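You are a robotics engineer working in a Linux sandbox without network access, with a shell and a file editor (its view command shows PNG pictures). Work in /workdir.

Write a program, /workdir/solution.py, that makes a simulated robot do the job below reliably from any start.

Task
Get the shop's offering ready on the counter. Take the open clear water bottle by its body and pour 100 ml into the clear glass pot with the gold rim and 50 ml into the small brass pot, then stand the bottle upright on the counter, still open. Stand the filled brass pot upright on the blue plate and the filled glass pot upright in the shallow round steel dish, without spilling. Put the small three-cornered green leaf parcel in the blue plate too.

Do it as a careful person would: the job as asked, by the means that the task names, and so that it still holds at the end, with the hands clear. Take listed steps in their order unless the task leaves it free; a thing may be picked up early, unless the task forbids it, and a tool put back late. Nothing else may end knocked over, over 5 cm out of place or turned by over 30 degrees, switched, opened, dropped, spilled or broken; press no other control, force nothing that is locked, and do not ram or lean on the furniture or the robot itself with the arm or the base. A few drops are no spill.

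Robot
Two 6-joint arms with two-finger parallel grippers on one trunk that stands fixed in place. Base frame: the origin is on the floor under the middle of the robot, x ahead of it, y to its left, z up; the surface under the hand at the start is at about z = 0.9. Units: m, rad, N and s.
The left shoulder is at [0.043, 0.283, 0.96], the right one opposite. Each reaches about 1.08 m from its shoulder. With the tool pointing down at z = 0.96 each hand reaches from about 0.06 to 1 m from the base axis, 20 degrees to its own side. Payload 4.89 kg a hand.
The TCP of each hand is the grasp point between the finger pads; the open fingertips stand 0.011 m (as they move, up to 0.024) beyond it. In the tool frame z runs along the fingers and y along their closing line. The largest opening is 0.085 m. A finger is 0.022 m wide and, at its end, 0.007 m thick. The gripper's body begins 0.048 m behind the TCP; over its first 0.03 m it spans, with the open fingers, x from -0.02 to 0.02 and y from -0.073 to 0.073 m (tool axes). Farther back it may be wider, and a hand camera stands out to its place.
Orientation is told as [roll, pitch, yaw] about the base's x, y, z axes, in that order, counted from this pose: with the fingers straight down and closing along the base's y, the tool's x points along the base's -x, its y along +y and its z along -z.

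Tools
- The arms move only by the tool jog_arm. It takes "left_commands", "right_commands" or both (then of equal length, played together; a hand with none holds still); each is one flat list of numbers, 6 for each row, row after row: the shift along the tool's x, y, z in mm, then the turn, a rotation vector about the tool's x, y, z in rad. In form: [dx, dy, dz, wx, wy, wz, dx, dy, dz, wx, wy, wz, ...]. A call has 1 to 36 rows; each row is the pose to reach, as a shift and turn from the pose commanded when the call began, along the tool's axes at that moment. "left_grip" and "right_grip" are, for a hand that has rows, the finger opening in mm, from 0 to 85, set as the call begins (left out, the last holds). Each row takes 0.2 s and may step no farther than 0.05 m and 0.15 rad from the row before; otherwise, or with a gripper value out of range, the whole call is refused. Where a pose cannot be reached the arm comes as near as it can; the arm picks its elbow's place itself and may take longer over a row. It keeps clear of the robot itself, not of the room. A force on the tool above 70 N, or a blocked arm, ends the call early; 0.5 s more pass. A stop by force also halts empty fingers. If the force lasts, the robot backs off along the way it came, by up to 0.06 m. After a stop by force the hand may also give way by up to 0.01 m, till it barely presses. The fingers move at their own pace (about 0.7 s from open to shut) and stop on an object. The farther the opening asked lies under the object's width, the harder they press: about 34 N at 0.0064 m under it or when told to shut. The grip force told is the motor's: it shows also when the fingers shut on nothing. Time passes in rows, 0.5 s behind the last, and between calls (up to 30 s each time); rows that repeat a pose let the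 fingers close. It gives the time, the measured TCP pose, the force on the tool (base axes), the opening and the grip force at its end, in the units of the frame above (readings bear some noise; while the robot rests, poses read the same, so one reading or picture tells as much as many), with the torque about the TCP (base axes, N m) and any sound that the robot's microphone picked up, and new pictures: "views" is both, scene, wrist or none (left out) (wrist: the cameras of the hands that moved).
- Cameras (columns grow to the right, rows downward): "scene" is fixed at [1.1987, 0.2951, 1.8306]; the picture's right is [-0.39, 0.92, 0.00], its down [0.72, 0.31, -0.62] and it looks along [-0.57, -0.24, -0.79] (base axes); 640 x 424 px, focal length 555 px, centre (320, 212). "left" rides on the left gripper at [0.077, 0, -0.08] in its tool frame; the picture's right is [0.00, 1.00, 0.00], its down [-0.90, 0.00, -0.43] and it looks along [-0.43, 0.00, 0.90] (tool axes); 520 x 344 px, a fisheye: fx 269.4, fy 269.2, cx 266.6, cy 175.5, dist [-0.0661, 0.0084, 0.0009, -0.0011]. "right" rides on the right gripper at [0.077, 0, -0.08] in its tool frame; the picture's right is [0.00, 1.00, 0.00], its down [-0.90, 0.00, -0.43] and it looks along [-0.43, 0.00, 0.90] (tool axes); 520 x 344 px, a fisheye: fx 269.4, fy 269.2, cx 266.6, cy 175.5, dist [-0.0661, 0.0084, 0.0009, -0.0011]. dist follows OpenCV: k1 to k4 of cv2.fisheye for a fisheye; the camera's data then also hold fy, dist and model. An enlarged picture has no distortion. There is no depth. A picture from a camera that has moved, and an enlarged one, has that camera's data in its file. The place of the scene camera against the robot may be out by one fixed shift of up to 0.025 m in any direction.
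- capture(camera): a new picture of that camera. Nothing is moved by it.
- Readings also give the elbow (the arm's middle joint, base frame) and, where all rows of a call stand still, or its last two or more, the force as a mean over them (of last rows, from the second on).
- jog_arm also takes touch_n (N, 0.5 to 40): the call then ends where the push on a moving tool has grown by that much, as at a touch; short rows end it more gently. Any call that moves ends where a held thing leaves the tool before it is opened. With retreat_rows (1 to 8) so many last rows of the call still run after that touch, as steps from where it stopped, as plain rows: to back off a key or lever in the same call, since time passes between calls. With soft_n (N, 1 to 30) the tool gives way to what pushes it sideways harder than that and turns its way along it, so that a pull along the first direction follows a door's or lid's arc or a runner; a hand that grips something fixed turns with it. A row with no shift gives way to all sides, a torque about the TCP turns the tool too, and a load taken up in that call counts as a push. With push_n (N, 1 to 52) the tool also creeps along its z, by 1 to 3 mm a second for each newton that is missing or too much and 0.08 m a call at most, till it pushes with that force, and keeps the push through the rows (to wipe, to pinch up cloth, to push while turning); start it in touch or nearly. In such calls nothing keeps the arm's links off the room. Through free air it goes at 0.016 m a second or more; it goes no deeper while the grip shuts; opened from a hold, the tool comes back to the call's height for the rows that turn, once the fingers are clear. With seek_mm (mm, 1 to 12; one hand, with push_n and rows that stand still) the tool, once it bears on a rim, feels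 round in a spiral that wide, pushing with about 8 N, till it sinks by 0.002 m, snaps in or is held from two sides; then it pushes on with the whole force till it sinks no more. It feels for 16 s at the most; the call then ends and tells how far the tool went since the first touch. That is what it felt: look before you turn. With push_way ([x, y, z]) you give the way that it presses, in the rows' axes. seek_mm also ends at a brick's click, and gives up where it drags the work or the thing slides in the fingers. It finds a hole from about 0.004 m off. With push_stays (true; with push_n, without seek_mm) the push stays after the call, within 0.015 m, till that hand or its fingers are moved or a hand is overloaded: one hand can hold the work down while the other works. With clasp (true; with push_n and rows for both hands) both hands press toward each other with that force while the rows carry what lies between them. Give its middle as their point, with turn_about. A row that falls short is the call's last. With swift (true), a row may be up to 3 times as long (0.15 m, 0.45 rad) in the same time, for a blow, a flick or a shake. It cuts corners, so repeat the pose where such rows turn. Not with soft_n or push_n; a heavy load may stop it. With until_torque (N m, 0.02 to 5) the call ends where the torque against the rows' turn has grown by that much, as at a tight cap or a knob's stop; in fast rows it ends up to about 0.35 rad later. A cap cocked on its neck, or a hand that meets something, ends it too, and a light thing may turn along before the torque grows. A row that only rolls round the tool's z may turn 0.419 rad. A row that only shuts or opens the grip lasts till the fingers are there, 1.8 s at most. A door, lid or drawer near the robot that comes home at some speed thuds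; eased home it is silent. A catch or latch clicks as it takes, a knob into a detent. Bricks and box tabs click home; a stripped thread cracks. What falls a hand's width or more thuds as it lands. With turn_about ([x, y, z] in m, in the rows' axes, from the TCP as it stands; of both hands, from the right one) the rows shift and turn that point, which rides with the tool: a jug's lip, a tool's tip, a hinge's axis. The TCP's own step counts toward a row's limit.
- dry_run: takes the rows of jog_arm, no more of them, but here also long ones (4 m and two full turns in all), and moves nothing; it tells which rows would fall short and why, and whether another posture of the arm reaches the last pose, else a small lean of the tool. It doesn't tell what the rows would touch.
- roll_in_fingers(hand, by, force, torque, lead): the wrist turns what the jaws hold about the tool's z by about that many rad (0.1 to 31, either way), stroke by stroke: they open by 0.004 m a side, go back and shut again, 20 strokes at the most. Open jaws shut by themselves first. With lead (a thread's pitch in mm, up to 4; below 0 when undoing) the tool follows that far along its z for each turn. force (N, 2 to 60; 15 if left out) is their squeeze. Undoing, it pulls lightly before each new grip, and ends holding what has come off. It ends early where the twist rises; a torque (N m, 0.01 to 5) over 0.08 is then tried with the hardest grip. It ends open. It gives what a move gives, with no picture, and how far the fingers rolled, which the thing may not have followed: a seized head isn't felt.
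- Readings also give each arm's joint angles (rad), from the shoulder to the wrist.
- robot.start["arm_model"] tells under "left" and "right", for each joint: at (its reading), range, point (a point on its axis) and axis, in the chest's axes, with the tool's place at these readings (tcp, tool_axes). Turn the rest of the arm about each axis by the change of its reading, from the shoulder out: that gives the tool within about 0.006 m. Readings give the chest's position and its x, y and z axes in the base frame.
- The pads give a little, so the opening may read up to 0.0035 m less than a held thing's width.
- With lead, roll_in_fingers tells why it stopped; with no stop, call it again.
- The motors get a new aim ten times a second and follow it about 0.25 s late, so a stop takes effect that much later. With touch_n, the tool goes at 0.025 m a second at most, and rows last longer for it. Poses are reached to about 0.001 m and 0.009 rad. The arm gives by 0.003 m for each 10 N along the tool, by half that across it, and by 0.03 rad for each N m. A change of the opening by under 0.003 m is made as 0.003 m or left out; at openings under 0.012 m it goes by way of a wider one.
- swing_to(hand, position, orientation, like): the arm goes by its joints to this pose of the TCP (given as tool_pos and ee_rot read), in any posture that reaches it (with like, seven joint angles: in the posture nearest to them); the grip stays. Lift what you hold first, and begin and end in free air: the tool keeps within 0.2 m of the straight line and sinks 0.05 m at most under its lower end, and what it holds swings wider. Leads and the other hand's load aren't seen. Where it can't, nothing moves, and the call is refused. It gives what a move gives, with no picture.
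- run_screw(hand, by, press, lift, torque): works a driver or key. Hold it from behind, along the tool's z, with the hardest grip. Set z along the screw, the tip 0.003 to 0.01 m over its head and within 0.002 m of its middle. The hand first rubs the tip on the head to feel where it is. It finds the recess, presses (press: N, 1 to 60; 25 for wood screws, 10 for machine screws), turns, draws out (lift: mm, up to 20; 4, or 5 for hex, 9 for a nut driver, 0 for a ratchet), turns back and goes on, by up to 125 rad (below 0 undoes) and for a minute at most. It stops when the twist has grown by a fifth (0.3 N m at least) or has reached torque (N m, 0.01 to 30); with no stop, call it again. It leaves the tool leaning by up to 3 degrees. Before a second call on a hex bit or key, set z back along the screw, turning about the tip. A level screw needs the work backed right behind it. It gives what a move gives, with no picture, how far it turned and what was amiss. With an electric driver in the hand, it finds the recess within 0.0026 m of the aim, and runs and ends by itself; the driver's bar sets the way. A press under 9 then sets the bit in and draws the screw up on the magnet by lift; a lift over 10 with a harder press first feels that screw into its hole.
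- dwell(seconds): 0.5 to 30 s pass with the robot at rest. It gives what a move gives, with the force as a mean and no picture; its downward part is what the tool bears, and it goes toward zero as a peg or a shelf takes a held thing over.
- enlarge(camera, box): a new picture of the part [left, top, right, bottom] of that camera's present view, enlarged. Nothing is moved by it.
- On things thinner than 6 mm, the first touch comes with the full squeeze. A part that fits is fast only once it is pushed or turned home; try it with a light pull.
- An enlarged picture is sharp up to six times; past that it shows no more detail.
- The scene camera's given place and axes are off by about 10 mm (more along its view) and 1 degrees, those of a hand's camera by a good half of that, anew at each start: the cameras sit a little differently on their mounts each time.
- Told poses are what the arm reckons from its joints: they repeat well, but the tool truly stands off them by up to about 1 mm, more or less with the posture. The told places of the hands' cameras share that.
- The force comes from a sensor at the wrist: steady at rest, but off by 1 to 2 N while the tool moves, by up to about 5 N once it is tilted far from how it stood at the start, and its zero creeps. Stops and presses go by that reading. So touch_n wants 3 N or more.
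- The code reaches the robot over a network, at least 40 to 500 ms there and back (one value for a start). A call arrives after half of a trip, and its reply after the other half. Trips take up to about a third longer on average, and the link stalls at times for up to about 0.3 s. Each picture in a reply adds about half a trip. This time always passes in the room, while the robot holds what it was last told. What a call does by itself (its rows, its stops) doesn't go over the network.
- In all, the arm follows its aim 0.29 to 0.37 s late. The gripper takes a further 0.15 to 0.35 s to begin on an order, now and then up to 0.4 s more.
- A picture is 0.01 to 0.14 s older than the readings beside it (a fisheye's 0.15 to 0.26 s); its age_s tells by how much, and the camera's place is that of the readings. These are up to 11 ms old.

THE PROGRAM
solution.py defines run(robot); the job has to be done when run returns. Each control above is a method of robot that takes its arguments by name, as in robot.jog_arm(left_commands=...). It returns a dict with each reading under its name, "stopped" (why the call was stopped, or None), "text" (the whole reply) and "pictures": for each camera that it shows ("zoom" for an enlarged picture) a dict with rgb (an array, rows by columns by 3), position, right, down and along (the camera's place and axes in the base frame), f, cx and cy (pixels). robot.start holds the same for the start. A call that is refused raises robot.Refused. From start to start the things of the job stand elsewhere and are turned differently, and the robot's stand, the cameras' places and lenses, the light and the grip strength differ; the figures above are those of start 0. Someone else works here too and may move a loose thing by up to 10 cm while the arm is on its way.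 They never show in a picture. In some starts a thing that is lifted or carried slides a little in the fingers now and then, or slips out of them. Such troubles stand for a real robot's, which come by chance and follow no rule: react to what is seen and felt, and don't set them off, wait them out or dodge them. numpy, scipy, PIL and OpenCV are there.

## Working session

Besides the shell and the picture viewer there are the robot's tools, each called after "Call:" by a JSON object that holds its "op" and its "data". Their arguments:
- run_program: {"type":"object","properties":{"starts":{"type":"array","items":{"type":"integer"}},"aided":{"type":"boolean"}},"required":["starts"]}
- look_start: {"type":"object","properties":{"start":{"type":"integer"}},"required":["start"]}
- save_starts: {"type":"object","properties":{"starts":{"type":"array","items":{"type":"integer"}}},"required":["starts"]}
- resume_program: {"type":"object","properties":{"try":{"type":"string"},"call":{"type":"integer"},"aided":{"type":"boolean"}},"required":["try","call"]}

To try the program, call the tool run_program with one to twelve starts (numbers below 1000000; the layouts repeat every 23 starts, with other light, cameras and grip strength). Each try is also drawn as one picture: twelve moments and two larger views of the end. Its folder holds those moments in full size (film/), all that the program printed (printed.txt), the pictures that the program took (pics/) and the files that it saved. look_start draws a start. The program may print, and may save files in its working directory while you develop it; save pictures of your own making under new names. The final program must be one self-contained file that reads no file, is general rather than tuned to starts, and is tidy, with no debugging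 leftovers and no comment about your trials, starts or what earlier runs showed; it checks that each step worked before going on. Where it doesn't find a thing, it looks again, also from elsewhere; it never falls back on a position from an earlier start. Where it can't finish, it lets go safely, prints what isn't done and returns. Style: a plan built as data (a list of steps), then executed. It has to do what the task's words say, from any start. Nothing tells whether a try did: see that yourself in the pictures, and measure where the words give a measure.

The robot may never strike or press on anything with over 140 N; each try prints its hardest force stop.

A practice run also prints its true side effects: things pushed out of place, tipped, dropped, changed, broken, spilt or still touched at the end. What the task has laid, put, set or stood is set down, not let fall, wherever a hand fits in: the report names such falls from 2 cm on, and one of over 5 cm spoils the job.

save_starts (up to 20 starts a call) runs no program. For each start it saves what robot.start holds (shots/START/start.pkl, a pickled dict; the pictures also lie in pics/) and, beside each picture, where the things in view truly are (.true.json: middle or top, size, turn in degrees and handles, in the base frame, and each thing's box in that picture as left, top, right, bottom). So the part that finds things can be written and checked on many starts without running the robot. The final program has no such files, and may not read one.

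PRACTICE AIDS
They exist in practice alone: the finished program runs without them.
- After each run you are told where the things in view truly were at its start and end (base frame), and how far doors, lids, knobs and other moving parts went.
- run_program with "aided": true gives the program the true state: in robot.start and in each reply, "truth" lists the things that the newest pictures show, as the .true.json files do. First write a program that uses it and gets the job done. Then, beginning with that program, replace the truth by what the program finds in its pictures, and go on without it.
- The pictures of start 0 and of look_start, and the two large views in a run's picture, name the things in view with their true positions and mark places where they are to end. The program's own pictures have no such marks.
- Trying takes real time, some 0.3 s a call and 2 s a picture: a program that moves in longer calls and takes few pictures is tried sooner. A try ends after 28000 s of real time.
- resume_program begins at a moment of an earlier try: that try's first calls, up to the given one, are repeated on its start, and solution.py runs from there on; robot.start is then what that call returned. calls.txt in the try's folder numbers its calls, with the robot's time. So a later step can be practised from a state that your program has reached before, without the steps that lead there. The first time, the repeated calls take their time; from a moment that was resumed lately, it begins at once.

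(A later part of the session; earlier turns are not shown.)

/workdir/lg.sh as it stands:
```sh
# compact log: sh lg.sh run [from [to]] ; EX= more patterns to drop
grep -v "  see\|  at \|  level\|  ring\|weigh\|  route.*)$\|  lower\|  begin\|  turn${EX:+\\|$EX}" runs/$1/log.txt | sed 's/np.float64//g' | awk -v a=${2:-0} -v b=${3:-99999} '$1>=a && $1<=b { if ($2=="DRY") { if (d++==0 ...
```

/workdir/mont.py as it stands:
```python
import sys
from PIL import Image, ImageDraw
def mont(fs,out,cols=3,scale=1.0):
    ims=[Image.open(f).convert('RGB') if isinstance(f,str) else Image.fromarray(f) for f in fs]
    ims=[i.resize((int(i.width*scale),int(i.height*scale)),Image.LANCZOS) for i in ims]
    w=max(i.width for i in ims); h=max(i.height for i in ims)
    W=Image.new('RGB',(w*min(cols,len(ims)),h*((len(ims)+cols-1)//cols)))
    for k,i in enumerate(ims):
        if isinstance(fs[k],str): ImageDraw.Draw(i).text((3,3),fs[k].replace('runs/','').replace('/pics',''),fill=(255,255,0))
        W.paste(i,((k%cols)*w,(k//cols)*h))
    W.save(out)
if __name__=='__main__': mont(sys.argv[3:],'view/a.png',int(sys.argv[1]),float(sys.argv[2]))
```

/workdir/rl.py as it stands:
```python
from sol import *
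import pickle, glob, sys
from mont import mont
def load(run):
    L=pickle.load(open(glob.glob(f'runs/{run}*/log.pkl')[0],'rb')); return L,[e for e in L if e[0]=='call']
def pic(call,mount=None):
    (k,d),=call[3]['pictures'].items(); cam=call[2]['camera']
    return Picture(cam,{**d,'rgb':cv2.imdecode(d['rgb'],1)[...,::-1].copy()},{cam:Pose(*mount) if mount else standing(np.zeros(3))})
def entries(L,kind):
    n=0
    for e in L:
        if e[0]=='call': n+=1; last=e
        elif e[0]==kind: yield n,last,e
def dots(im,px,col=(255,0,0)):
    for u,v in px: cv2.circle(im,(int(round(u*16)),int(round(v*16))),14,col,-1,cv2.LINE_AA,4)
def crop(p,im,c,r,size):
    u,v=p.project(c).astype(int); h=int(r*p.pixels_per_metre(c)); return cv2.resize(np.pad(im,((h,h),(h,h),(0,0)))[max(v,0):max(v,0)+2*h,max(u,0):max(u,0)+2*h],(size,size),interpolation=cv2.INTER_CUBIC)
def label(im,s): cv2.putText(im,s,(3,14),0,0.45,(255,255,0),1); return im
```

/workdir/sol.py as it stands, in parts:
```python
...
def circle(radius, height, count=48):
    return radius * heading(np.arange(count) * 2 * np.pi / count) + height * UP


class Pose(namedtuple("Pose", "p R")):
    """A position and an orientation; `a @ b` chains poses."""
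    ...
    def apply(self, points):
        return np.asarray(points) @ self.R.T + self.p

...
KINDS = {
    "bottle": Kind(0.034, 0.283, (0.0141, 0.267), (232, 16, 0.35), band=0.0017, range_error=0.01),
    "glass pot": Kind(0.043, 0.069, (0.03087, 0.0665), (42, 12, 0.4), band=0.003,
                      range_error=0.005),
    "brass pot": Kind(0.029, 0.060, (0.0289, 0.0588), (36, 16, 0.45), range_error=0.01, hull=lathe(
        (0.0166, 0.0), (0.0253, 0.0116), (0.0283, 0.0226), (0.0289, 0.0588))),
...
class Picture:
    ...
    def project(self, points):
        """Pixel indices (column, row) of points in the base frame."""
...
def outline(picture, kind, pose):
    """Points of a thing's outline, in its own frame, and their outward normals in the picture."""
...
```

```bash
cd /workdir && grep -n "STEP put the parcel" runs/015_start1004/log.txt runs/015_start1009/log.txt runs/015_start1002/log.txt; awk '/STEP put the parcel/{f=1} f' runs/015_start1004/log.txt | cut -c1-150 | head -90; cat t17.py
```

```text
runs/015_start1004/log.txt:218: 312.8 STEP put the parcel in the plate
runs/015_start1009/log.txt:200: 235.2 STEP put the parcel in the plate
runs/015_start1002/log.txt:226: 280.1 STEP put the parcel in the plate
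 312.8 STEP put the parcel in the plate
 312.8   see parcel left q0.95 [ 2 -2 -5]  #268
 312.8   see parcel scene q0.73 [ 0  0 -1]  #269
 312.8   see plate left q1.00 [ 1  1 -1]  #270
 312.8   see plate scene q0.96 [ 0 -1  0]  #271
 312.8   route right [ 0.4  -0.42  1.3 ] (3, np.float64(1.3))
 319.0   route left [0.57 0.26 0.98] (3, np.float64(1.3))
 325.1   see parcel left q0.91 [ 1 -1 -4]  #277
 325.1   see parcel right q1.00 [-1 -3  2]  #278
 333.8   lower False [0.5678 0.2647 0.9251]
 338.1 SEIZED left parcel 0.0372 43.1
 338.1   see brass pot scene q0.60 [-15  53 -46] REJECT #283
 338.1 UNCONFIRMED brass pot
 338.1   see brass pot scene q0.10 [ -6  23 -27] REJECT #287
 338.1   see brass pot scene q0.60 [-13  41 -49] REJECT #288
 338.1   see brass pot scene q0.58 [-21  74 -49] REJECT #289
 338.1 SEARCH ['brass pot'] missing ['brass pot']
 338.1   route left [0.56 0.35 0.94] (3, np.float64(0.944))
 347.6   see plate scene q0.10 [ 32 -50  61] REJECT #295
 347.6   see plate scene q0.06 [  8 -44  20] REJECT #296
 347.6 SEARCH ['plate'] missing ['plate']
 347.6   route right [0.32 0.29 1.13] (3, np.float64(1.3))
 356.0   see plate scene q0.04 [ 36 -64  73] REJECT #302
 356.0   see plate right q0.02 [-18 -36   8] REJECT #303
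 356.0   see plate right q0.04 [ 24   9 -12] REJECT #304
 356.0   see plate scene q0.02 [ -2  69 -55] REJECT #305
 356.0 SEARCH ['plate'] missing ['plate']
 356.0   see plate scene q0.06 [22 -9 22] REJECT #309
 356.0   see plate right q0.02 [-13 -41  15] REJECT #310
 356.0   see plate right q0.04 [ 50  13 -11] REJECT #311
 356.0   see plate scene q0.02 [ -3  42 -24] REJECT #312
 356.0 SEARCH ['plate'] missing ['plate']
 356.0 PRINT put the parcel in the plate: the plate is not to be found
 356.0   see plate scene q0.08 [ 31 -54  62] REJECT #316
 356.0   see plate right q0.06 [  7  13 -16] REJECT #317
 356.0   see plate right q0.02 [ 29   8 -11] REJECT #318
 356.0   see plate scene q0.02 [  2  59 -46] REJECT #319
 356.0 SEARCH ['plate'] missing ['plate']
 356.0   route right [0.32 0.29 1.13] (3, np.float64(1.127))
 364.9   see plate scene q0.04 [ 41 -85  92] REJECT #325
 364.9   see plate right q0.06 [-35 -39  14] REJECT #326
 364.9   see plate right q0.04 [23 -7  2] REJECT #327
 364.9   see plate scene q0.04 [  0  49 -34] REJECT #328
 364.9 SEARCH ['plate'] missing ['plate']
 364.9   see plate scene q0.08 [  48 -102  112] REJECT #332
 364.9   see plate right q0.06 [ 9 14 -8] REJECT #333
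 364.9   see plate right q0.04 [25  4 -7] REJECT #334
 364.9   see plate scene q0.04 [  6  27 -14] REJECT #335
 364.9 SEARCH ['plate'] missing ['plate']
 364.9 PRINT put the parcel in the plate: the plate is not to be found
 364.9   see plate scene q0.04 [ 42 -87  95] REJECT #339
 364.9   see plate right q0.08 [-29 -31   9] REJECT #340
 364.9   see plate right q0.04 [  4   5 -13] REJECT #341
 364.9   see plate scene q0.02 [  1  65 -52] REJECT #342
 364.9 SEARCH ['plate'] missing ['plate']
 364.9   route right [0.32 0.29 1.13] (3, np.float64(1.126))
 373.7   see plate scene q0.06 [ 37 -67  79] REJECT #348
 373.7   see plate right q0.08 [-38 -43  17] REJECT #349
 373.7   see plate right q0.04 [ 26   4 -14] REJECT #350
 373.7   see plate scene q0.00 [0 0 0] REJECT #351
 373.7 SEARCH ['plate'] missing ['plate']
 373.7   see plate scene q0.06 [22 -8 23] REJECT #355
 373.7   see plate right q0.08 [-25 -27   9] REJECT #356
 373.7   see plate right q0.02 [ 47  17 -21] REJECT #357
 373.7   see plate scene q0.02 [ -8  31 -16] REJECT #358
 373.7 SEARCH ['plate'] missing ['plate']
 373.7 PRINT put the parcel in the plate: the plate is not to be found
 373.7   see plate scene q0.06 [ 37 -68  79] REJECT #362
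 373.7   see plate right q0.04 [-28 -35  13] REJECT #363
 373.7   see plate right q0.04 [ 23   7 -12] REJECT #364
 373.7   see plate scene q0.06 [  2  43 -27] REJECT #365
 373.7 SEARCH ['plate'] missing ['plate']
 373.7   route right [0.32 0.29 1.13] (3, np.float64(1.126))
 382.3   see plate scene q0.06 [ 35 -63  75] REJECT #371
 382.3   see plate right q0.08 [-34 -34  14] REJECT #372
 382.3   see plate right q0.04 [ 22   5 -13] REJECT #373
 382.3   see plate scene q0.02 [10  9  8] REJECT #374
 382.3 SEARCH ['plate'] missing ['plate']
 382.3   see plate scene q0.08 [19 -6 17] REJECT #378
 382.3   see plate right q0.06 [-22 -27   8] REJECT #379
 382.3   see plate right q0.06 [ 51  15 -13] REJECT #380
 382.3   see plate scene q0.02 [ -1  30 -13] REJECT #381
 382.3 SEARCH ['plate'] missing ['plate']
 382.3 PRINT put the parcel in the plate: the plate is not to be found
 382.3   see plate scene q0.06 [ 35 -62  74] REJECT #385
 382.3   see plate right q0.08 [-29 -31   9] REJECT #386
 382.3   see plate right q0.04 [ 33  14 -14] REJECT #387
 382.3   see plate scene q0.06 [-11 103 -86] REJECT #388
 382.3 SEARCH ['plate'] missing ['plate']
 382.3   route right [0.32 0.29 1.13] (3, np.float64(1.126))
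from rl import *
L,C=load(sys.argv[1]); ims=[]
for n in map(int,sys.argv[2:]):
    p=pic(C[n-1]); ims.append(label(cv2.resize(p.rgb.astype(np.uint8),(int(330*p.rgb.shape[1]/p.rgb.shape[0]),330),interpolation=cv2.INTER_AREA),f'{n} {p.camera}'))
mont(ims,'view/a.png',4,1)
```

```bash
cd /workdir && python3 t17.py 015_start1004 270 271 283 292 293 294 299 300 301 302 303 304
```

```text
(no output)
```

View /workdir/view/a.png

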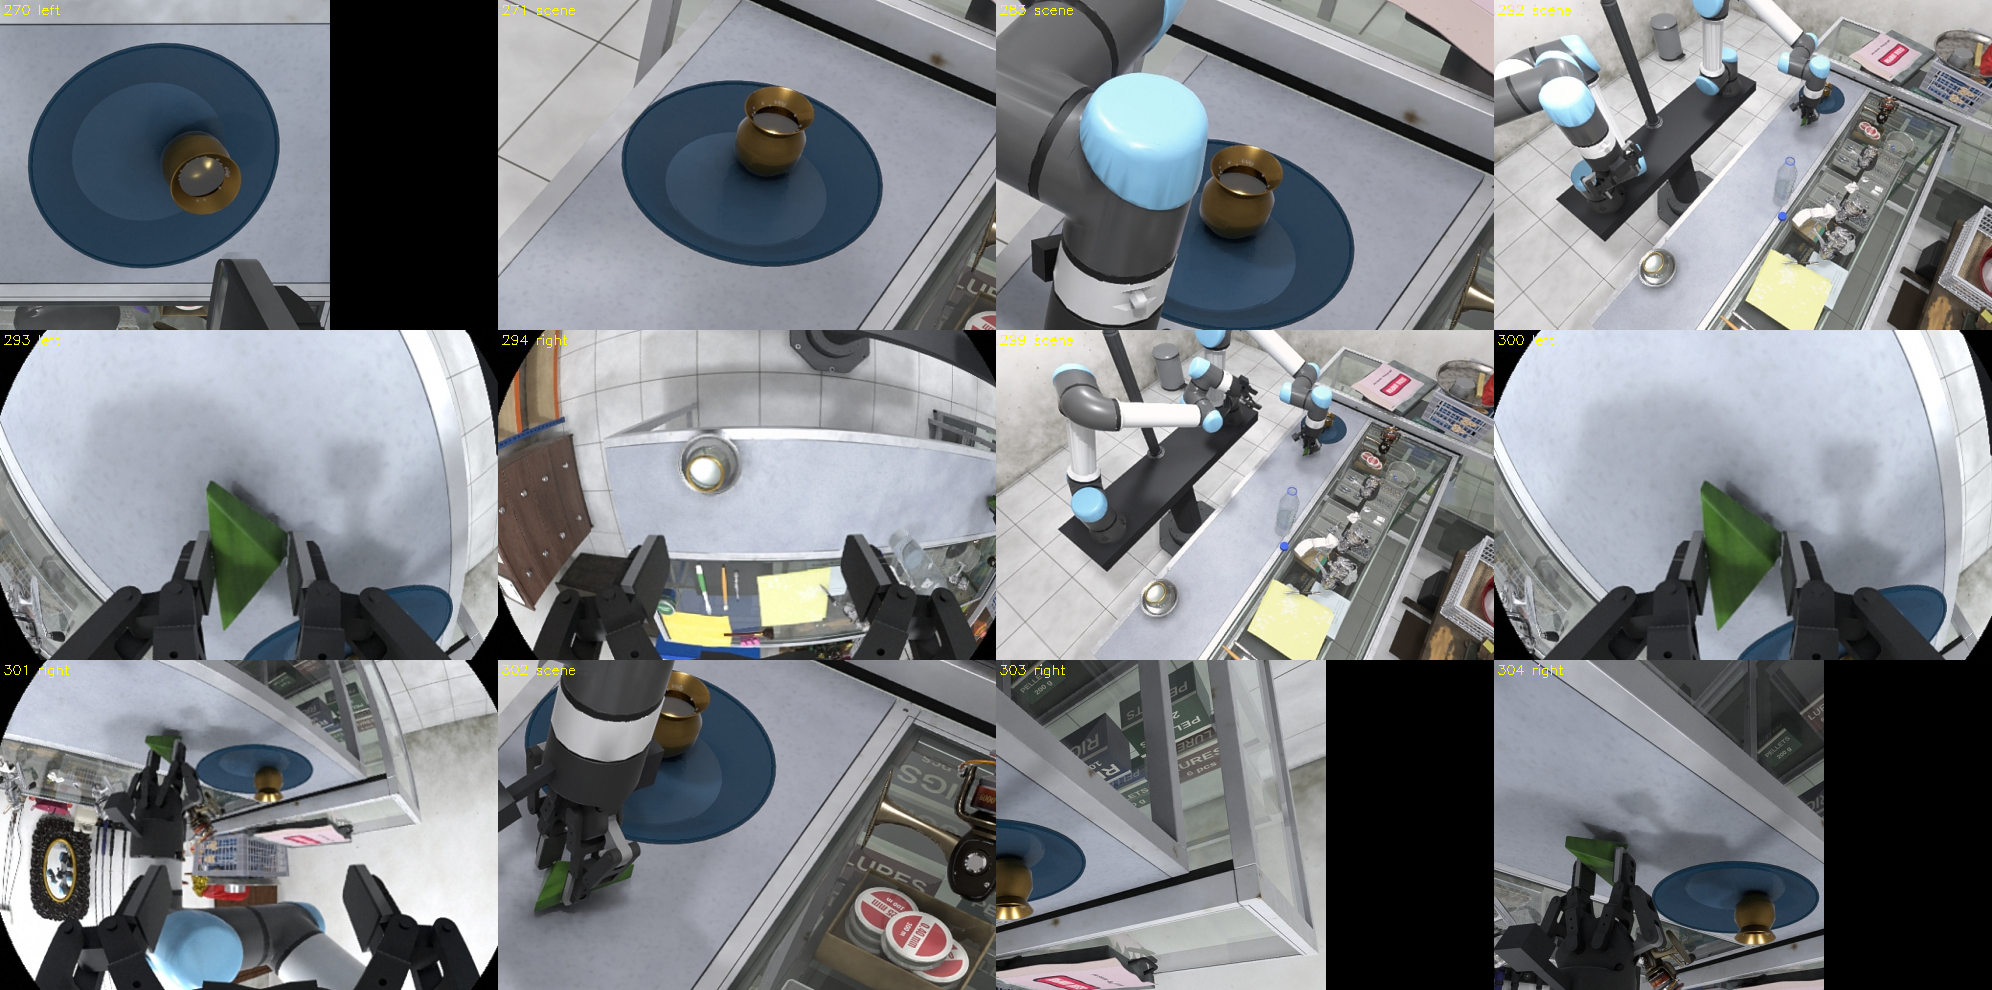

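```bash
cd /workdir && awk '/STEP put the parcel/{f=1} f' runs/015_start1009/log.txt | cut -c1-150 | head -34; echo ======; awk '/STEP stand the brass/{f=1} f' runs/015_start1006/log.txt | sed 's/np.float64//g' | cut -c1-130 | head -120
```

```text
 235.2 STEP put the parcel in the plate
 235.2   see parcel left q1.00 [1 0 0]  #234
 235.2   see parcel scene q0.89 [0 0 1]  #235
 235.2   see plate left q1.00 [0 0 1]  #236
 235.2   see plate scene q1.00 [ 1 -2  2]  #237
 235.2   route right [ 0.4  -0.42  1.3 ] (3, np.float64(1.3))
 240.6   route left [0.58 0.23 0.98] (3, np.float64(1.3))
 246.5   see parcel left q0.81 [ 1  0 -6]  #243
 246.5   see parcel scene q0.78 [-1  1 -2]  #244
 254.8   lower False [0.5785 0.2321 0.9243]
 258.9 SEIZED left parcel 0.038 37.1
 258.9   see plate scene q0.75 [ 2 -5  5]  #249
 258.9   see bottle scene q0.98 [ 6 -4 10]  #250
 258.9   see brass pot scene q0.90 [ 1 -1  2]  #251
 258.9   route left [0.57 0.31 0.94] (3, np.float64(0.944))
 262.0   see plate scene q0.04 [ 36 -77  91] REJECT #257
 262.0 SEARCH ['plate'] missing ['plate']
 262.0   route right [0.33 0.25 1.13] (3, np.float64(1.3))
 268.5   see plate scene q0.02 [  4 -14   9] REJECT #263
 268.5   see plate scene q0.04 [-15   8   8] REJECT #264
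 268.5   see plate right q0.02 [ -9 -26  11] REJECT #265
 268.5 SEARCH ['plate'] missing ['plate']
 268.5   see plate scene q0.02 [  8 -11  13] REJECT #269
 268.5   see plate scene q0.04 [-17  21  -8] REJECT #270
 268.5   see plate right q0.06 [28 -1 -7] REJECT #271
 268.5 SEARCH ['plate'] missing ['plate']
 268.5 PRINT put the parcel in the plate: the plate is not to be found
 268.5   see brass pot scene q0.92 [ 1 -2  3]  #272
 268.5   see plate scene q0.00 [0 0 0] REJECT #276
 268.5   see plate scene q0.02 [-13  10   6] REJECT #277
 268.5   see plate right q0.02 [-11 -24  11] REJECT #278
 268.5 SEARCH ['plate'] missing ['plate']
 268.5   route right [0.33 0.25 1.13] (3, np.float64(1.125))
 273.7   see plate scene q0.02 [ 9 -9 16] REJECT #284
======
 231.7 STEP stand the brass pot on the plate
 231.7   see brass pot scene q0.96 [ 0 -1  1]  #190
 231.7   see plate left q1.00 [ 0  1 -1]  #191
 231.7   see plate scene q1.00 [ 1 -3  2]  #192
 231.7   route right [ 0.4  -0.42  1.3 ] (3, (1.3))
 239.2   route left [0.66 0.21 1.  ] (3, (1.301))
 245.7   see brass pot left q0.85 [0 0 0]  #198
 245.7   see brass pot right q0.75 [ 4  6 -4]  #199
 254.5   lower False [0.6582 0.2052 0.943 ]
 258.2 SEIZED left brass pot 0.0564 22.4
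 258.2   see parcel left q0.58 [-4  1  2]  #204
 258.2   see bottle right q0.92 [-3 -2  3]  #205
 258.2   route left [0.65 0.28 0.95] (3, (0.953))
 262.1   see plate scene q0.08 [18  7  3] REJECT #211
 262.1   see plate left q0.04 [-25  40  -8] REJECT #212
 262.1   see plate scene q0.04 [-12  23   8] REJECT #213
 262.1   see plate scene q0.06 [ 18 -61  50] REJECT #214
 262.1 SEARCH ['plate'] missing ['plate']
 262.1   route right [0.39 0.2  1.12] (3, (1.3))
 270.9   see plate scene q0.62 [5 1 1]  #220
 270.9 SEARCH ['plate'] missing []
 270.9   route left [0.61 0.47 0.98] (3, (0.98))
 278.9   lower True [0.6096 0.4653 0.9534]
 278.9   see plate left q0.00 [0 0 0] REJECT #224
 278.9   see plate scene q0.00 [0 0 0] REJECT #225
 278.9 UNCONFIRMED plate
 278.9   see plate scene q0.75 [-6 36  2]  #229
 278.9 SEARCH ['plate'] missing []
 283.0   see plate scene q0.73 [ 1 -2  1]  #231
 283.0   see plate scene q0.73 [ 0 -2  1]  #232
 283.0   route left [0.6  0.63 0.98] (3, (0.98))
 288.4   lower True [0.5995 0.6314 0.9762]
 288.4   see plate left q0.02 [ 6 18  0] REJECT #236
 288.4   see plate scene q0.00 [0 0 0] REJECT #237
 288.4 UNCONFIRMED plate
 288.4   see plate left q0.69 [2 8 0]  #241
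 288.4   see plate scene q0.88 [4 2 3]  #242
 288.4 SEARCH ['plate'] missing []
 292.8   see plate left q0.71 [0 0 0]  #244
 292.8   see plate left q0.71 [0 0 0]  #245
 292.8   see plate scene q0.81 [ 2 -6  4]  #246
 292.8   route left [0.6  0.73 0.98] (3, (0.98))
 299.0   lower True [0.6051 0.7328 0.9591]
 299.0   see plate scene q0.81 [ 2 -5  3]  #250
 303.6   see brass pot left q0.77 [-4 -2  1]  #253
 303.6   see brass pot scene q0.60 [-34 106 -68] REJECT #254
 303.6 STEP stand the glass pot in the dish
 303.6   see glass pot scene q0.97 [-1  1  0]  #255
 303.6   see dish scene q0.78 [-10   5 -29]  #256
 303.6   route left [0.4  0.42 1.3 ] (3, (1.3))
 310.0   route right [ 0.61 -0.23  1.03] (3, (1.125))
 316.5   see glass pot right q1.00 [-1 -1  0]  #262
 316.5   see glass pot left q0.97 [0 0 0]  #263
 325.2   lower False [ 0.6063 -0.2339  0.971 ]
 328.9 SEIZED right glass pot 0.0632 22.1
 328.9   see dish right q0.63 [ 1 -2 -3]  #268
 328.9   see bottle left q0.86 [-1  2  2]  #269
 328.9   route right [ 0.64 -0.33  0.98] (3, (0.981))
 332.5   see dish scene q0.33 [ 5 -9 -2] REJECT #272
 332.5   see dish scene q0.41 [ 11 -15   8] REJECT #276
 332.5   see dish right q0.24 [ 3 -6 -3] REJECT #277
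 332.5   see dish left q0.28 [ 20 -40 -26] REJECT #278
 332.5   see dish scene q0.24 [ -4  -4 -20] REJECT #279
 332.5   see dish scene q0.18 [ -8 -13  -7] REJECT #280
 332.5   see dish right q0.24 [-8 -4 -2] REJECT #281
 332.5   see dish right q0.18 [ 11 -10   1] REJECT #282
 332.5   see dish scene q0.00 [0 0 0] REJECT #283
 332.5   see dish left q0.17 [ 10 -22 -23] REJECT #284
 332.5 SEARCH ['dish'] missing ['dish']
 332.5   route left [ 0.77 -0.12  1.12] (4, (1.3))
 344.7   see dish scene q0.37 [  0  -8 -22] REJECT #287
 344.7   see dish left q0.46 [  2 -25 -13] REJECT #288
 344.7   see dish scene q0.39 [  5 -15   8] REJECT #292
 344.7   see dish left q0.41 [ 0 -7 -4] REJECT #293
 344.7   see dish left q0.16 [-3 -2  1] REJECT #294
 344.7   see dish scene q0.10 [  3  15 -12] REJECT #295
 344.7   see dish left q0.22 [-19 -13  -3] REJECT #296
 344.7   see dish scene q0.18 [18  0 -1] REJECT #297
 344.7   see dish right q0.13 [-4  8  0] REJECT #298
 344.7   see dish scene q0.12 [ 5 -6  7] REJECT #299
 344.7 SEARCH ['dish'] missing ['dish']
 344.7   see dish scene q0.42 [ -3 -13 -26] REJECT #303
 344.7   see dish left q0.42 [ 1 -8 -4] REJECT #304
 344.7   see dish left q0.23 [-12 -16  -7] REJECT #305
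 344.7   see dish scene q0.20 [-20  -1   0] REJECT #306
 344.7   see dish left q0.36 [-5 -3  2] REJECT #307
 344.7   see dish scene q0.22 [  3   2 -18] REJECT #308
 344.7   see dish left q0.14 [-2  1  5] REJECT #309
 344.7   see dish scene q0.07 [ 9  3 14] REJECT #310
 344.7 SEARCH ['dish'] missing ['dish']
 344.7 PRINT stand the glass pot in the dish: the dish is not to be found
 344.7   see dish scene q0.38 [ -1  -7 -26]  #311
 344.7   see dish left q0.40 [5 6 2]  #312
 344.7   see dish scene q0.40 [ -1  -7 -26] REJECT #313
 344.7   see dish left q0.45 [  2 -26 -14] REJECT #314
 344.7   see dish scene q0.48 [  0 -11  -2] REJECT #318
 344.7   see dish left q0.42 [ 0 -7 -4] REJECT #319
 344.7   see dish left q0.16 [-4  2  3] REJECT #320
 344.7   see dish scene q0.10 [ 4 13 -2] REJECT #321
 344.7   see dish left q0.21 [-19 -14  -3] REJECT #322
 344.7   see dish scene q0.17 [18  0 -1] REJECT #323
 344.7   see dish right q0.14 [-4  8  0] REJECT #324
 344.7   see dish scene q0.13 [ 4 -6  7] REJECT #325
 344.7 SEARCH ['dish'] missing ['dish']
 344.7   route left [ 0.77 -0.12  1.12] (3, (1.121))
 364.1   see dish scene q0.40 [ -1  -7 -24] REJECT #328
 364.1   see dish left q0.43 [ 3 -1 -3] REJECT #329
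 364.1   see dish scene q0.38 [  4 -15   7] REJECT #333
 364.1   see dish left q0.49 [ -4 -13  -6] REJECT #334
 364.1   see dish left q0.16 [ -4 -12  -2] REJECT #335
 364.1   see dish scene q0.12 [  1  16 -13] REJECT #336
 364.1   see dish left q0.23 [-18 -11  -2] REJECT #337
 364.1   see dish scene q0.10 [ 10  15 -10] REJECT #338
 364.1   see dish right q0.15 [-4  8  0] REJECT #339
 364.1   see dish scene q0.13 [ 6 -6 11] REJECT #340
 364.1 SEARCH ['dish'] missing ['dish']
 364.1   see dish scene q0.41 [ -3 -13 -26] REJECT #344
 364.1   see dish left q0.49 [  0 -28 -12] REJECT #345
 364.1   see dish left q0.38 [  1 -11  -3] REJECT #346
 364.1   see dish scene q0.21 [  3   2 -20] REJECT #347
```

```bash
cd /workdir && python3 t17.py 015_start1006 192 208 209 217 219 220 224 225 226 227 229 231 236 238 239 244
```

```text
(no output)
```

View /workdir/view/a.png

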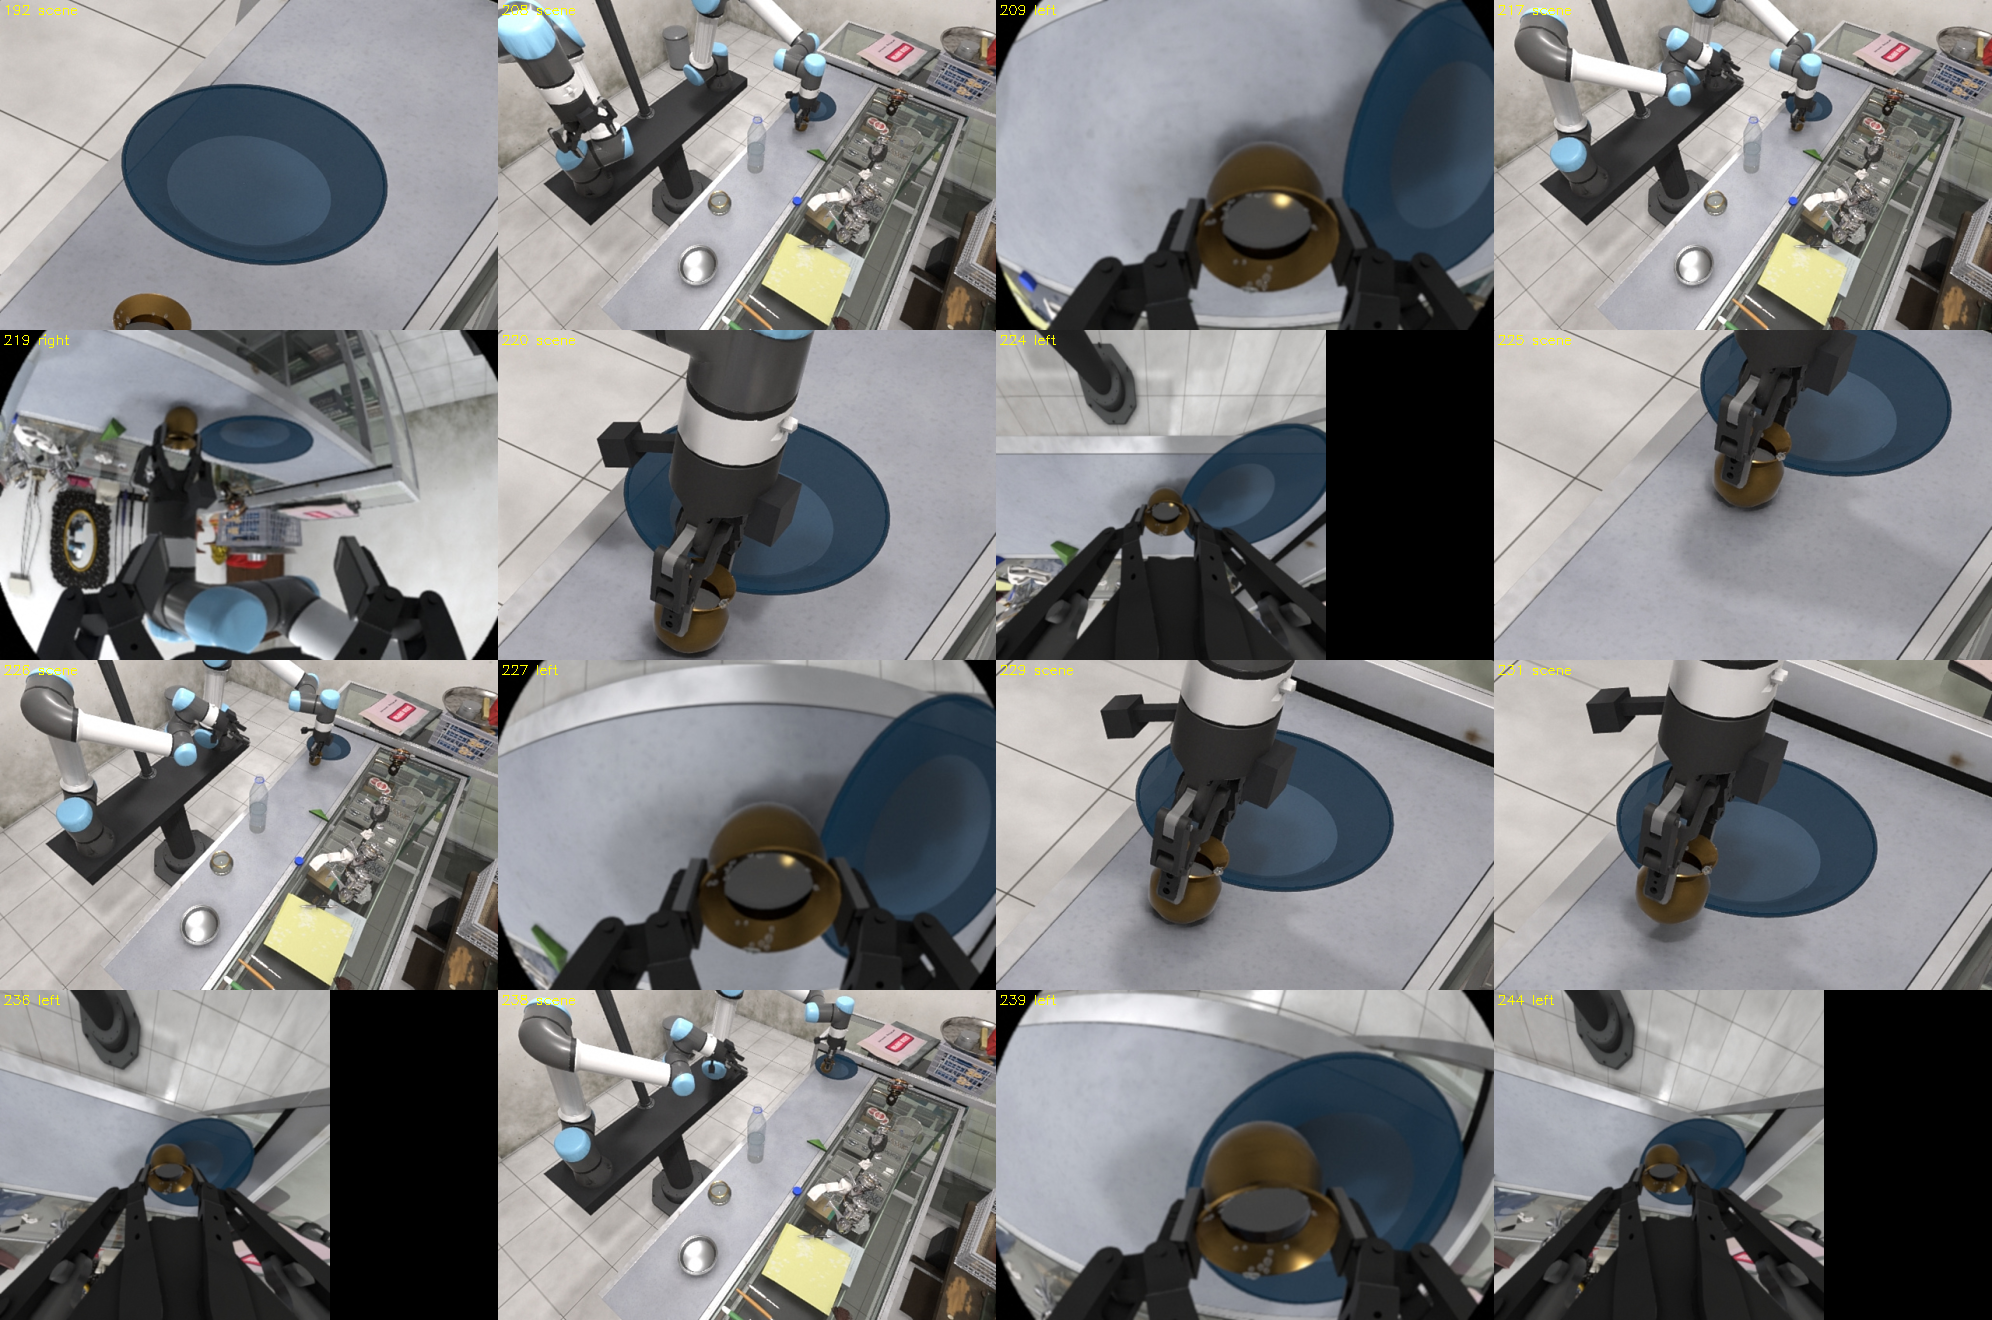

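```bash
cd /workdir && cat rl.py; cat > t25.py <<'EOF'
# overlay of logged sightings: t25.py run n...
from rl import *
L,C=load(sys.argv[1]); ims=[]
n=0; S={}
for e in L:
    if e[0]=='call': n+=1
    if e[0]=='sight': S[n]=e
for n in map(int,sys.argv[2:]):
    p=pic(C[n-1]); im=p.rgb.astype(np.uint8).copy(); t=f'{n} {p.camera}'
    if n in S:
        _,name,cam,q,ok,pose,mount=S[n]; p.mounts={cam:Pose(*mount)}; pose=Pose(*pose)
        pts,nor=outline(p,KINDS[name],pose)
        for u in p.project(pose.apply(pts)): cv2.circle(im,tuple(int(round(v)) for v in u),1,(255,0,0),-1)
        t+=f' {name} q{q:.2f}'
    ims.append(label(cv2.resize(im,(int(400*im.shape[1]/im.shape[0]),400),interpolation=cv2.INTER_AREA),t))
mont(ims,'view/a.png',4,1)
EOF
python3 t25.py 015_start1006 256 268 272 277 287 288 293 304
```

```text
from sol import *
import pickle, glob, sys
from mont import mont
def load(run):
    L=pickle.load(open(glob.glob(f'runs/{run}*/log.pkl')[0],'rb')); return L,[e for e in L if e[0]=='call']
def pic(call,mount=None):
    (k,d),=call[3]['pictures'].items(); cam=call[2]['camera']
    return Picture(cam,{**d,'rgb':cv2.imdecode(d['rgb'],1)[...,::-1].copy()},{cam:Pose(*mount) if mount else standing(np.zeros(3))})
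def entries(L,kind):
    n=0
    for e in L:
        if e[0]=='call': n+=1; last=e
        elif e[0]==kind: yield n,last,e
def dots(im,px,col=(255,0,0)):
    for u,v in px: cv2.circle(im,(int(round(u*16)),int(round(v*16))),14,col,-1,cv2.LINE_AA,4)
def crop(p,im,c,r,size):
    u,v=p.project(c).astype(int); h=int(r*p.pixels_per_metre(c)); return cv2.resize(np.pad(im,((h,h),(h,h),(0,0)))[max(v,0):max(v,0)+2*h,max(u,0):max(u,0)+2*h],(size,size),interpolation=cv2.INTER_CUBIC)
def label(im,s): cv2.putText(im,s,(3,14),0,0.45,(255,255,0),1); return im
```

View /workdir/view/a.png

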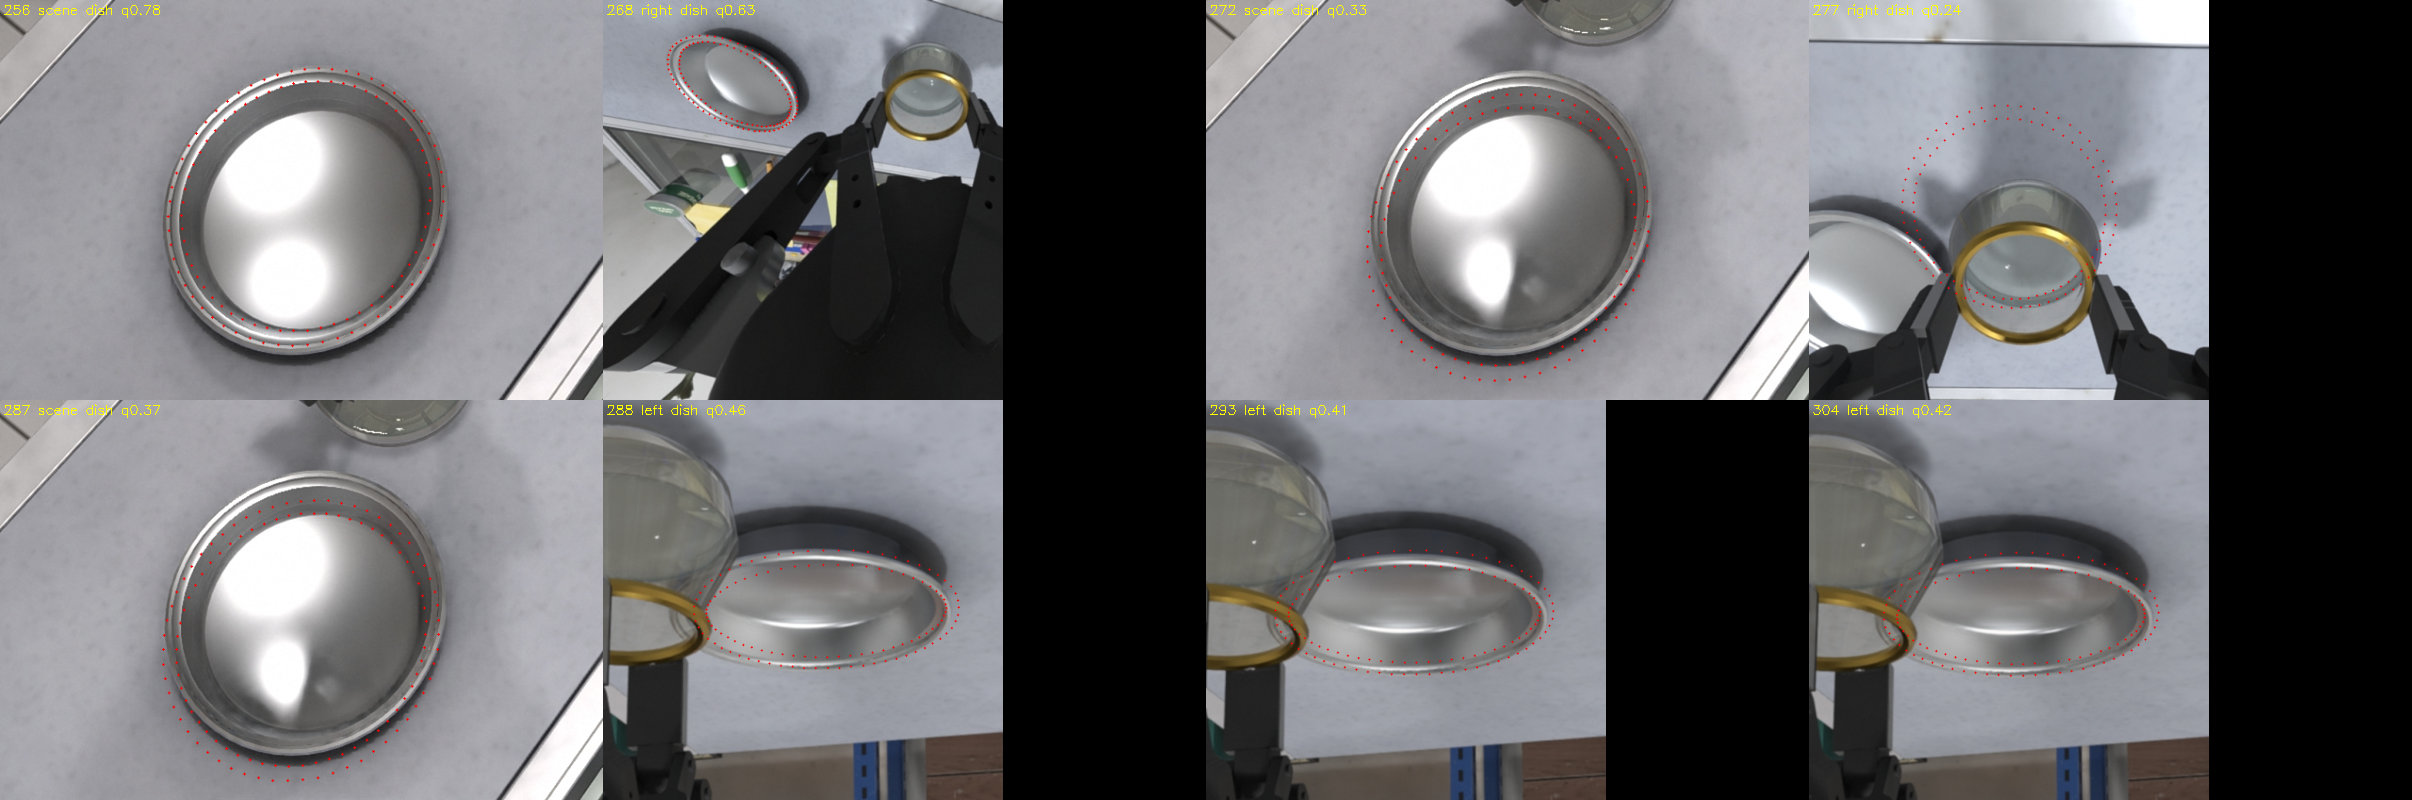

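```bash
cd /workdir && grep -B7 "PRINT.*neck" runs/015_start1001/log.txt runs/015_start1003/log.txt -h | sed 's/np.float64//g' | cut -c1-140; echo; sh lg.sh 015_start1001 0 400 | grep -v route | head -70
```

```text
  97.4   ring scene 0.46 [ 0.401  -0.1372  1.178 ] #86
  97.4   hold turn -2.27 ring [-6.2  0.  -1.4] w 0.0636
  99.6   level right [0.1238 0.5841] 391.8 #88
  99.6   level scene [0.1282 0.4789] 406.0 #89
  99.6 VOLUME 396.10784131221374
 107.1   ring right 0.06 [ 0.4414 -0.2374  0.9936] #91
 107.1   ring scene 0.0 [ 0.5059 -0.2114  0.9997] #92
 114.2 PRINT pour 100 ml into the glass pot: the neck of the held bottle is not to be seen
--
 123.6 STANCE left glass pot [300. -90.] 0.0
 126.7   ring scene 0.54 [ 0.4295 -0.1152  1.1718] #109
 126.7   hold turn -4.67 ring [-11.9   0.  -11.1] w 0.0631
 129.1   level right [0.13   0.5663] 411.8 #111
 129.1 VOLUME 411.7748322913196
 135.5   ring right 0.06 [ 0.4609 -0.2253  1.0033] #113
 135.5   ring scene 0.09 [ 0.4481 -0.2199  0.9988] #114
 142.5 PRINT pour 100 ml into the glass pot: the neck of the held bottle is not to be seen
--
  67.9   route left [ 0.74 -0.07  1.23] (3, (1.3))
  78.0   see glass pot left q0.91 [0 0 1]  #75
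  78.0   see glass pot scene q0.95 [-1 -2 -1]  #76
  78.0   route right [ 0.61 -0.27  1.02] (3, (1.024))
  86.4   see glass pot left q0.92 [0 0 1]  #80
  86.4   see glass pot scene q0.95 [-1 -1 -1]  #81
  86.4 STANCE right glass pot [345.  90.] 0.0
  89.0 PRINT pour 100 ml into the glass pot: the neck of the held bottle is not to be seen

   0.0 STEP find the things
   8.9 SEARCH ['bottle', 'glass pot', 'brass pot', 'plate', 'dish', 'parcel', 'cap'] missing []
  35.6 STEP pour 100 ml into the glass pot
  35.6 VOLUME 435.55990869168545
  70.5 SEIZED left bottle 0.0636 25.3
  94.4 STANCE left glass pot [315. -90.] 0.0
  97.4   hold turn -2.27 ring [-6.2  0.  -1.4] w 0.0636
  99.6 VOLUME 396.10784131221374
 114.2 PRINT pour 100 ml into the glass pot: the neck of the held bottle is not to be seen
 123.6 STANCE left glass pot [300. -90.] 0.0
 126.7   hold turn -4.67 ring [-11.9   0.  -11.1] w 0.0631
 129.1 VOLUME 411.7748322913196
 142.5 PRINT pour 100 ml into the glass pot: the neck of the held bottle is not to be seen
 150.5 STANCE left glass pot [300. -90.] 0.0
 153.2   hold turn -7.19 ring [-16.9   0.  -22.5] w 0.0631
 155.5 VOLUME None
 161.2   hold turn -5.01 ring [-11.2   0.  -29.2] w 0.0631
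 164.4   hold turn -5.05 ring [-11.3   0.  -29.3] w 0.0631
 196.8   DOSE poured 93.1+-6.7 excess -232+-4
 203.5   hold turn -1.49 ring [ -3.3   0.  -31.4] w 0.0631
 206.0 VOLUME 367.38035818491187
 212.7   hold turn -5.28 ring [-11.8   0.  -29.5] w 0.0631
 216.1   hold turn -6.04 ring [-13.5   0.  -29.4] w 0.0631
 225.3   DOSE poured 95.4+-6.8 excess -223+-5
 232.2   hold turn -1.77 ring [ -3.9   0.  -30.6] w 0.0631
 234.6 VOLUME 360.94637643036
 241.4   hold turn -5.23 ring [-11.6   0.  -29.7] w 0.0631
 244.8   hold turn -5.88 ring [-13.1   0.  -29.6] w 0.0631
 252.7   DOSE poured 95.4+-6.8 excess -321+-7
 259.1   hold turn -2.02 ring [ -4.5   0.  -30.3] w 0.0631
 261.4 VOLUME 360.30297825490476
 268.2   hold turn -5.34 ring [-11.9   0.  -29.4] w 0.0631
 271.6   hold turn -5.21 ring [-11.6   0.  -29.3] w 0.0631
 279.3   DOSE poured 95.4+-6.8 excess -322+-8
 285.8   hold turn -1.95 ring [ -4.3   0.  -30.8] w 0.0631
 288.1 VOLUME 362.2331727812704
 288.1 PRINT pour 100 ml into the glass pot: the glass pot holds only 95 ml
 298.2 STANCE left glass pot [315. -90.] 0.0
 301.0   hold turn -7.14 ring [-16.8   0.  -22.6] w 0.0631
 303.3 VOLUME 331.3500603594215
 310.1   hold turn -5.74 ring [-12.8   0.  -29.7] w 0.0631
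 313.3   hold turn -5.53 ring [-12.4   0.  -29.2] w 0.0631
 322.4   DOSE poured 3.0+-2.0 excess -220+-12
 329.1   hold turn -7.92 ring [-18.8   0.  -21.7] w 0.0631
 331.4 VOLUME 322.34248590304884
 331.4   GAUGE 9.0 -> poured 7.0+-2.3 excess -208+-11
 331.4 POURED {'glass pot': (102.4158511991654), 'brass pot': 0.0}
 331.4 STEP pour 50 ml into the brass pot
 344.4 STANCE left brass pot [  0. -90.] 0.0
 347.1   hold turn -7.48 ring [-16.6   0.  -30.4] w 0.0631
 349.7 VOLUME 333.50630520437875
 357.4   hold turn -7.9 ring [-17.1   0.  -33.7] w 0.0631
 373.5   DOSE poured 42.0+-6.2 excess -209+-4
 380.5   hold turn -7.51 ring [-16.6   0.  -30.7] w 0.0631
 383.1 VOLUME 290.6021014547914
 383.1   GAUGE 42.9 -> poured 42.8+-2.1 excess -209+-4
 391.5   hold turn -7.83 ring [-17.    0.  -33.3] w 0.0631
```

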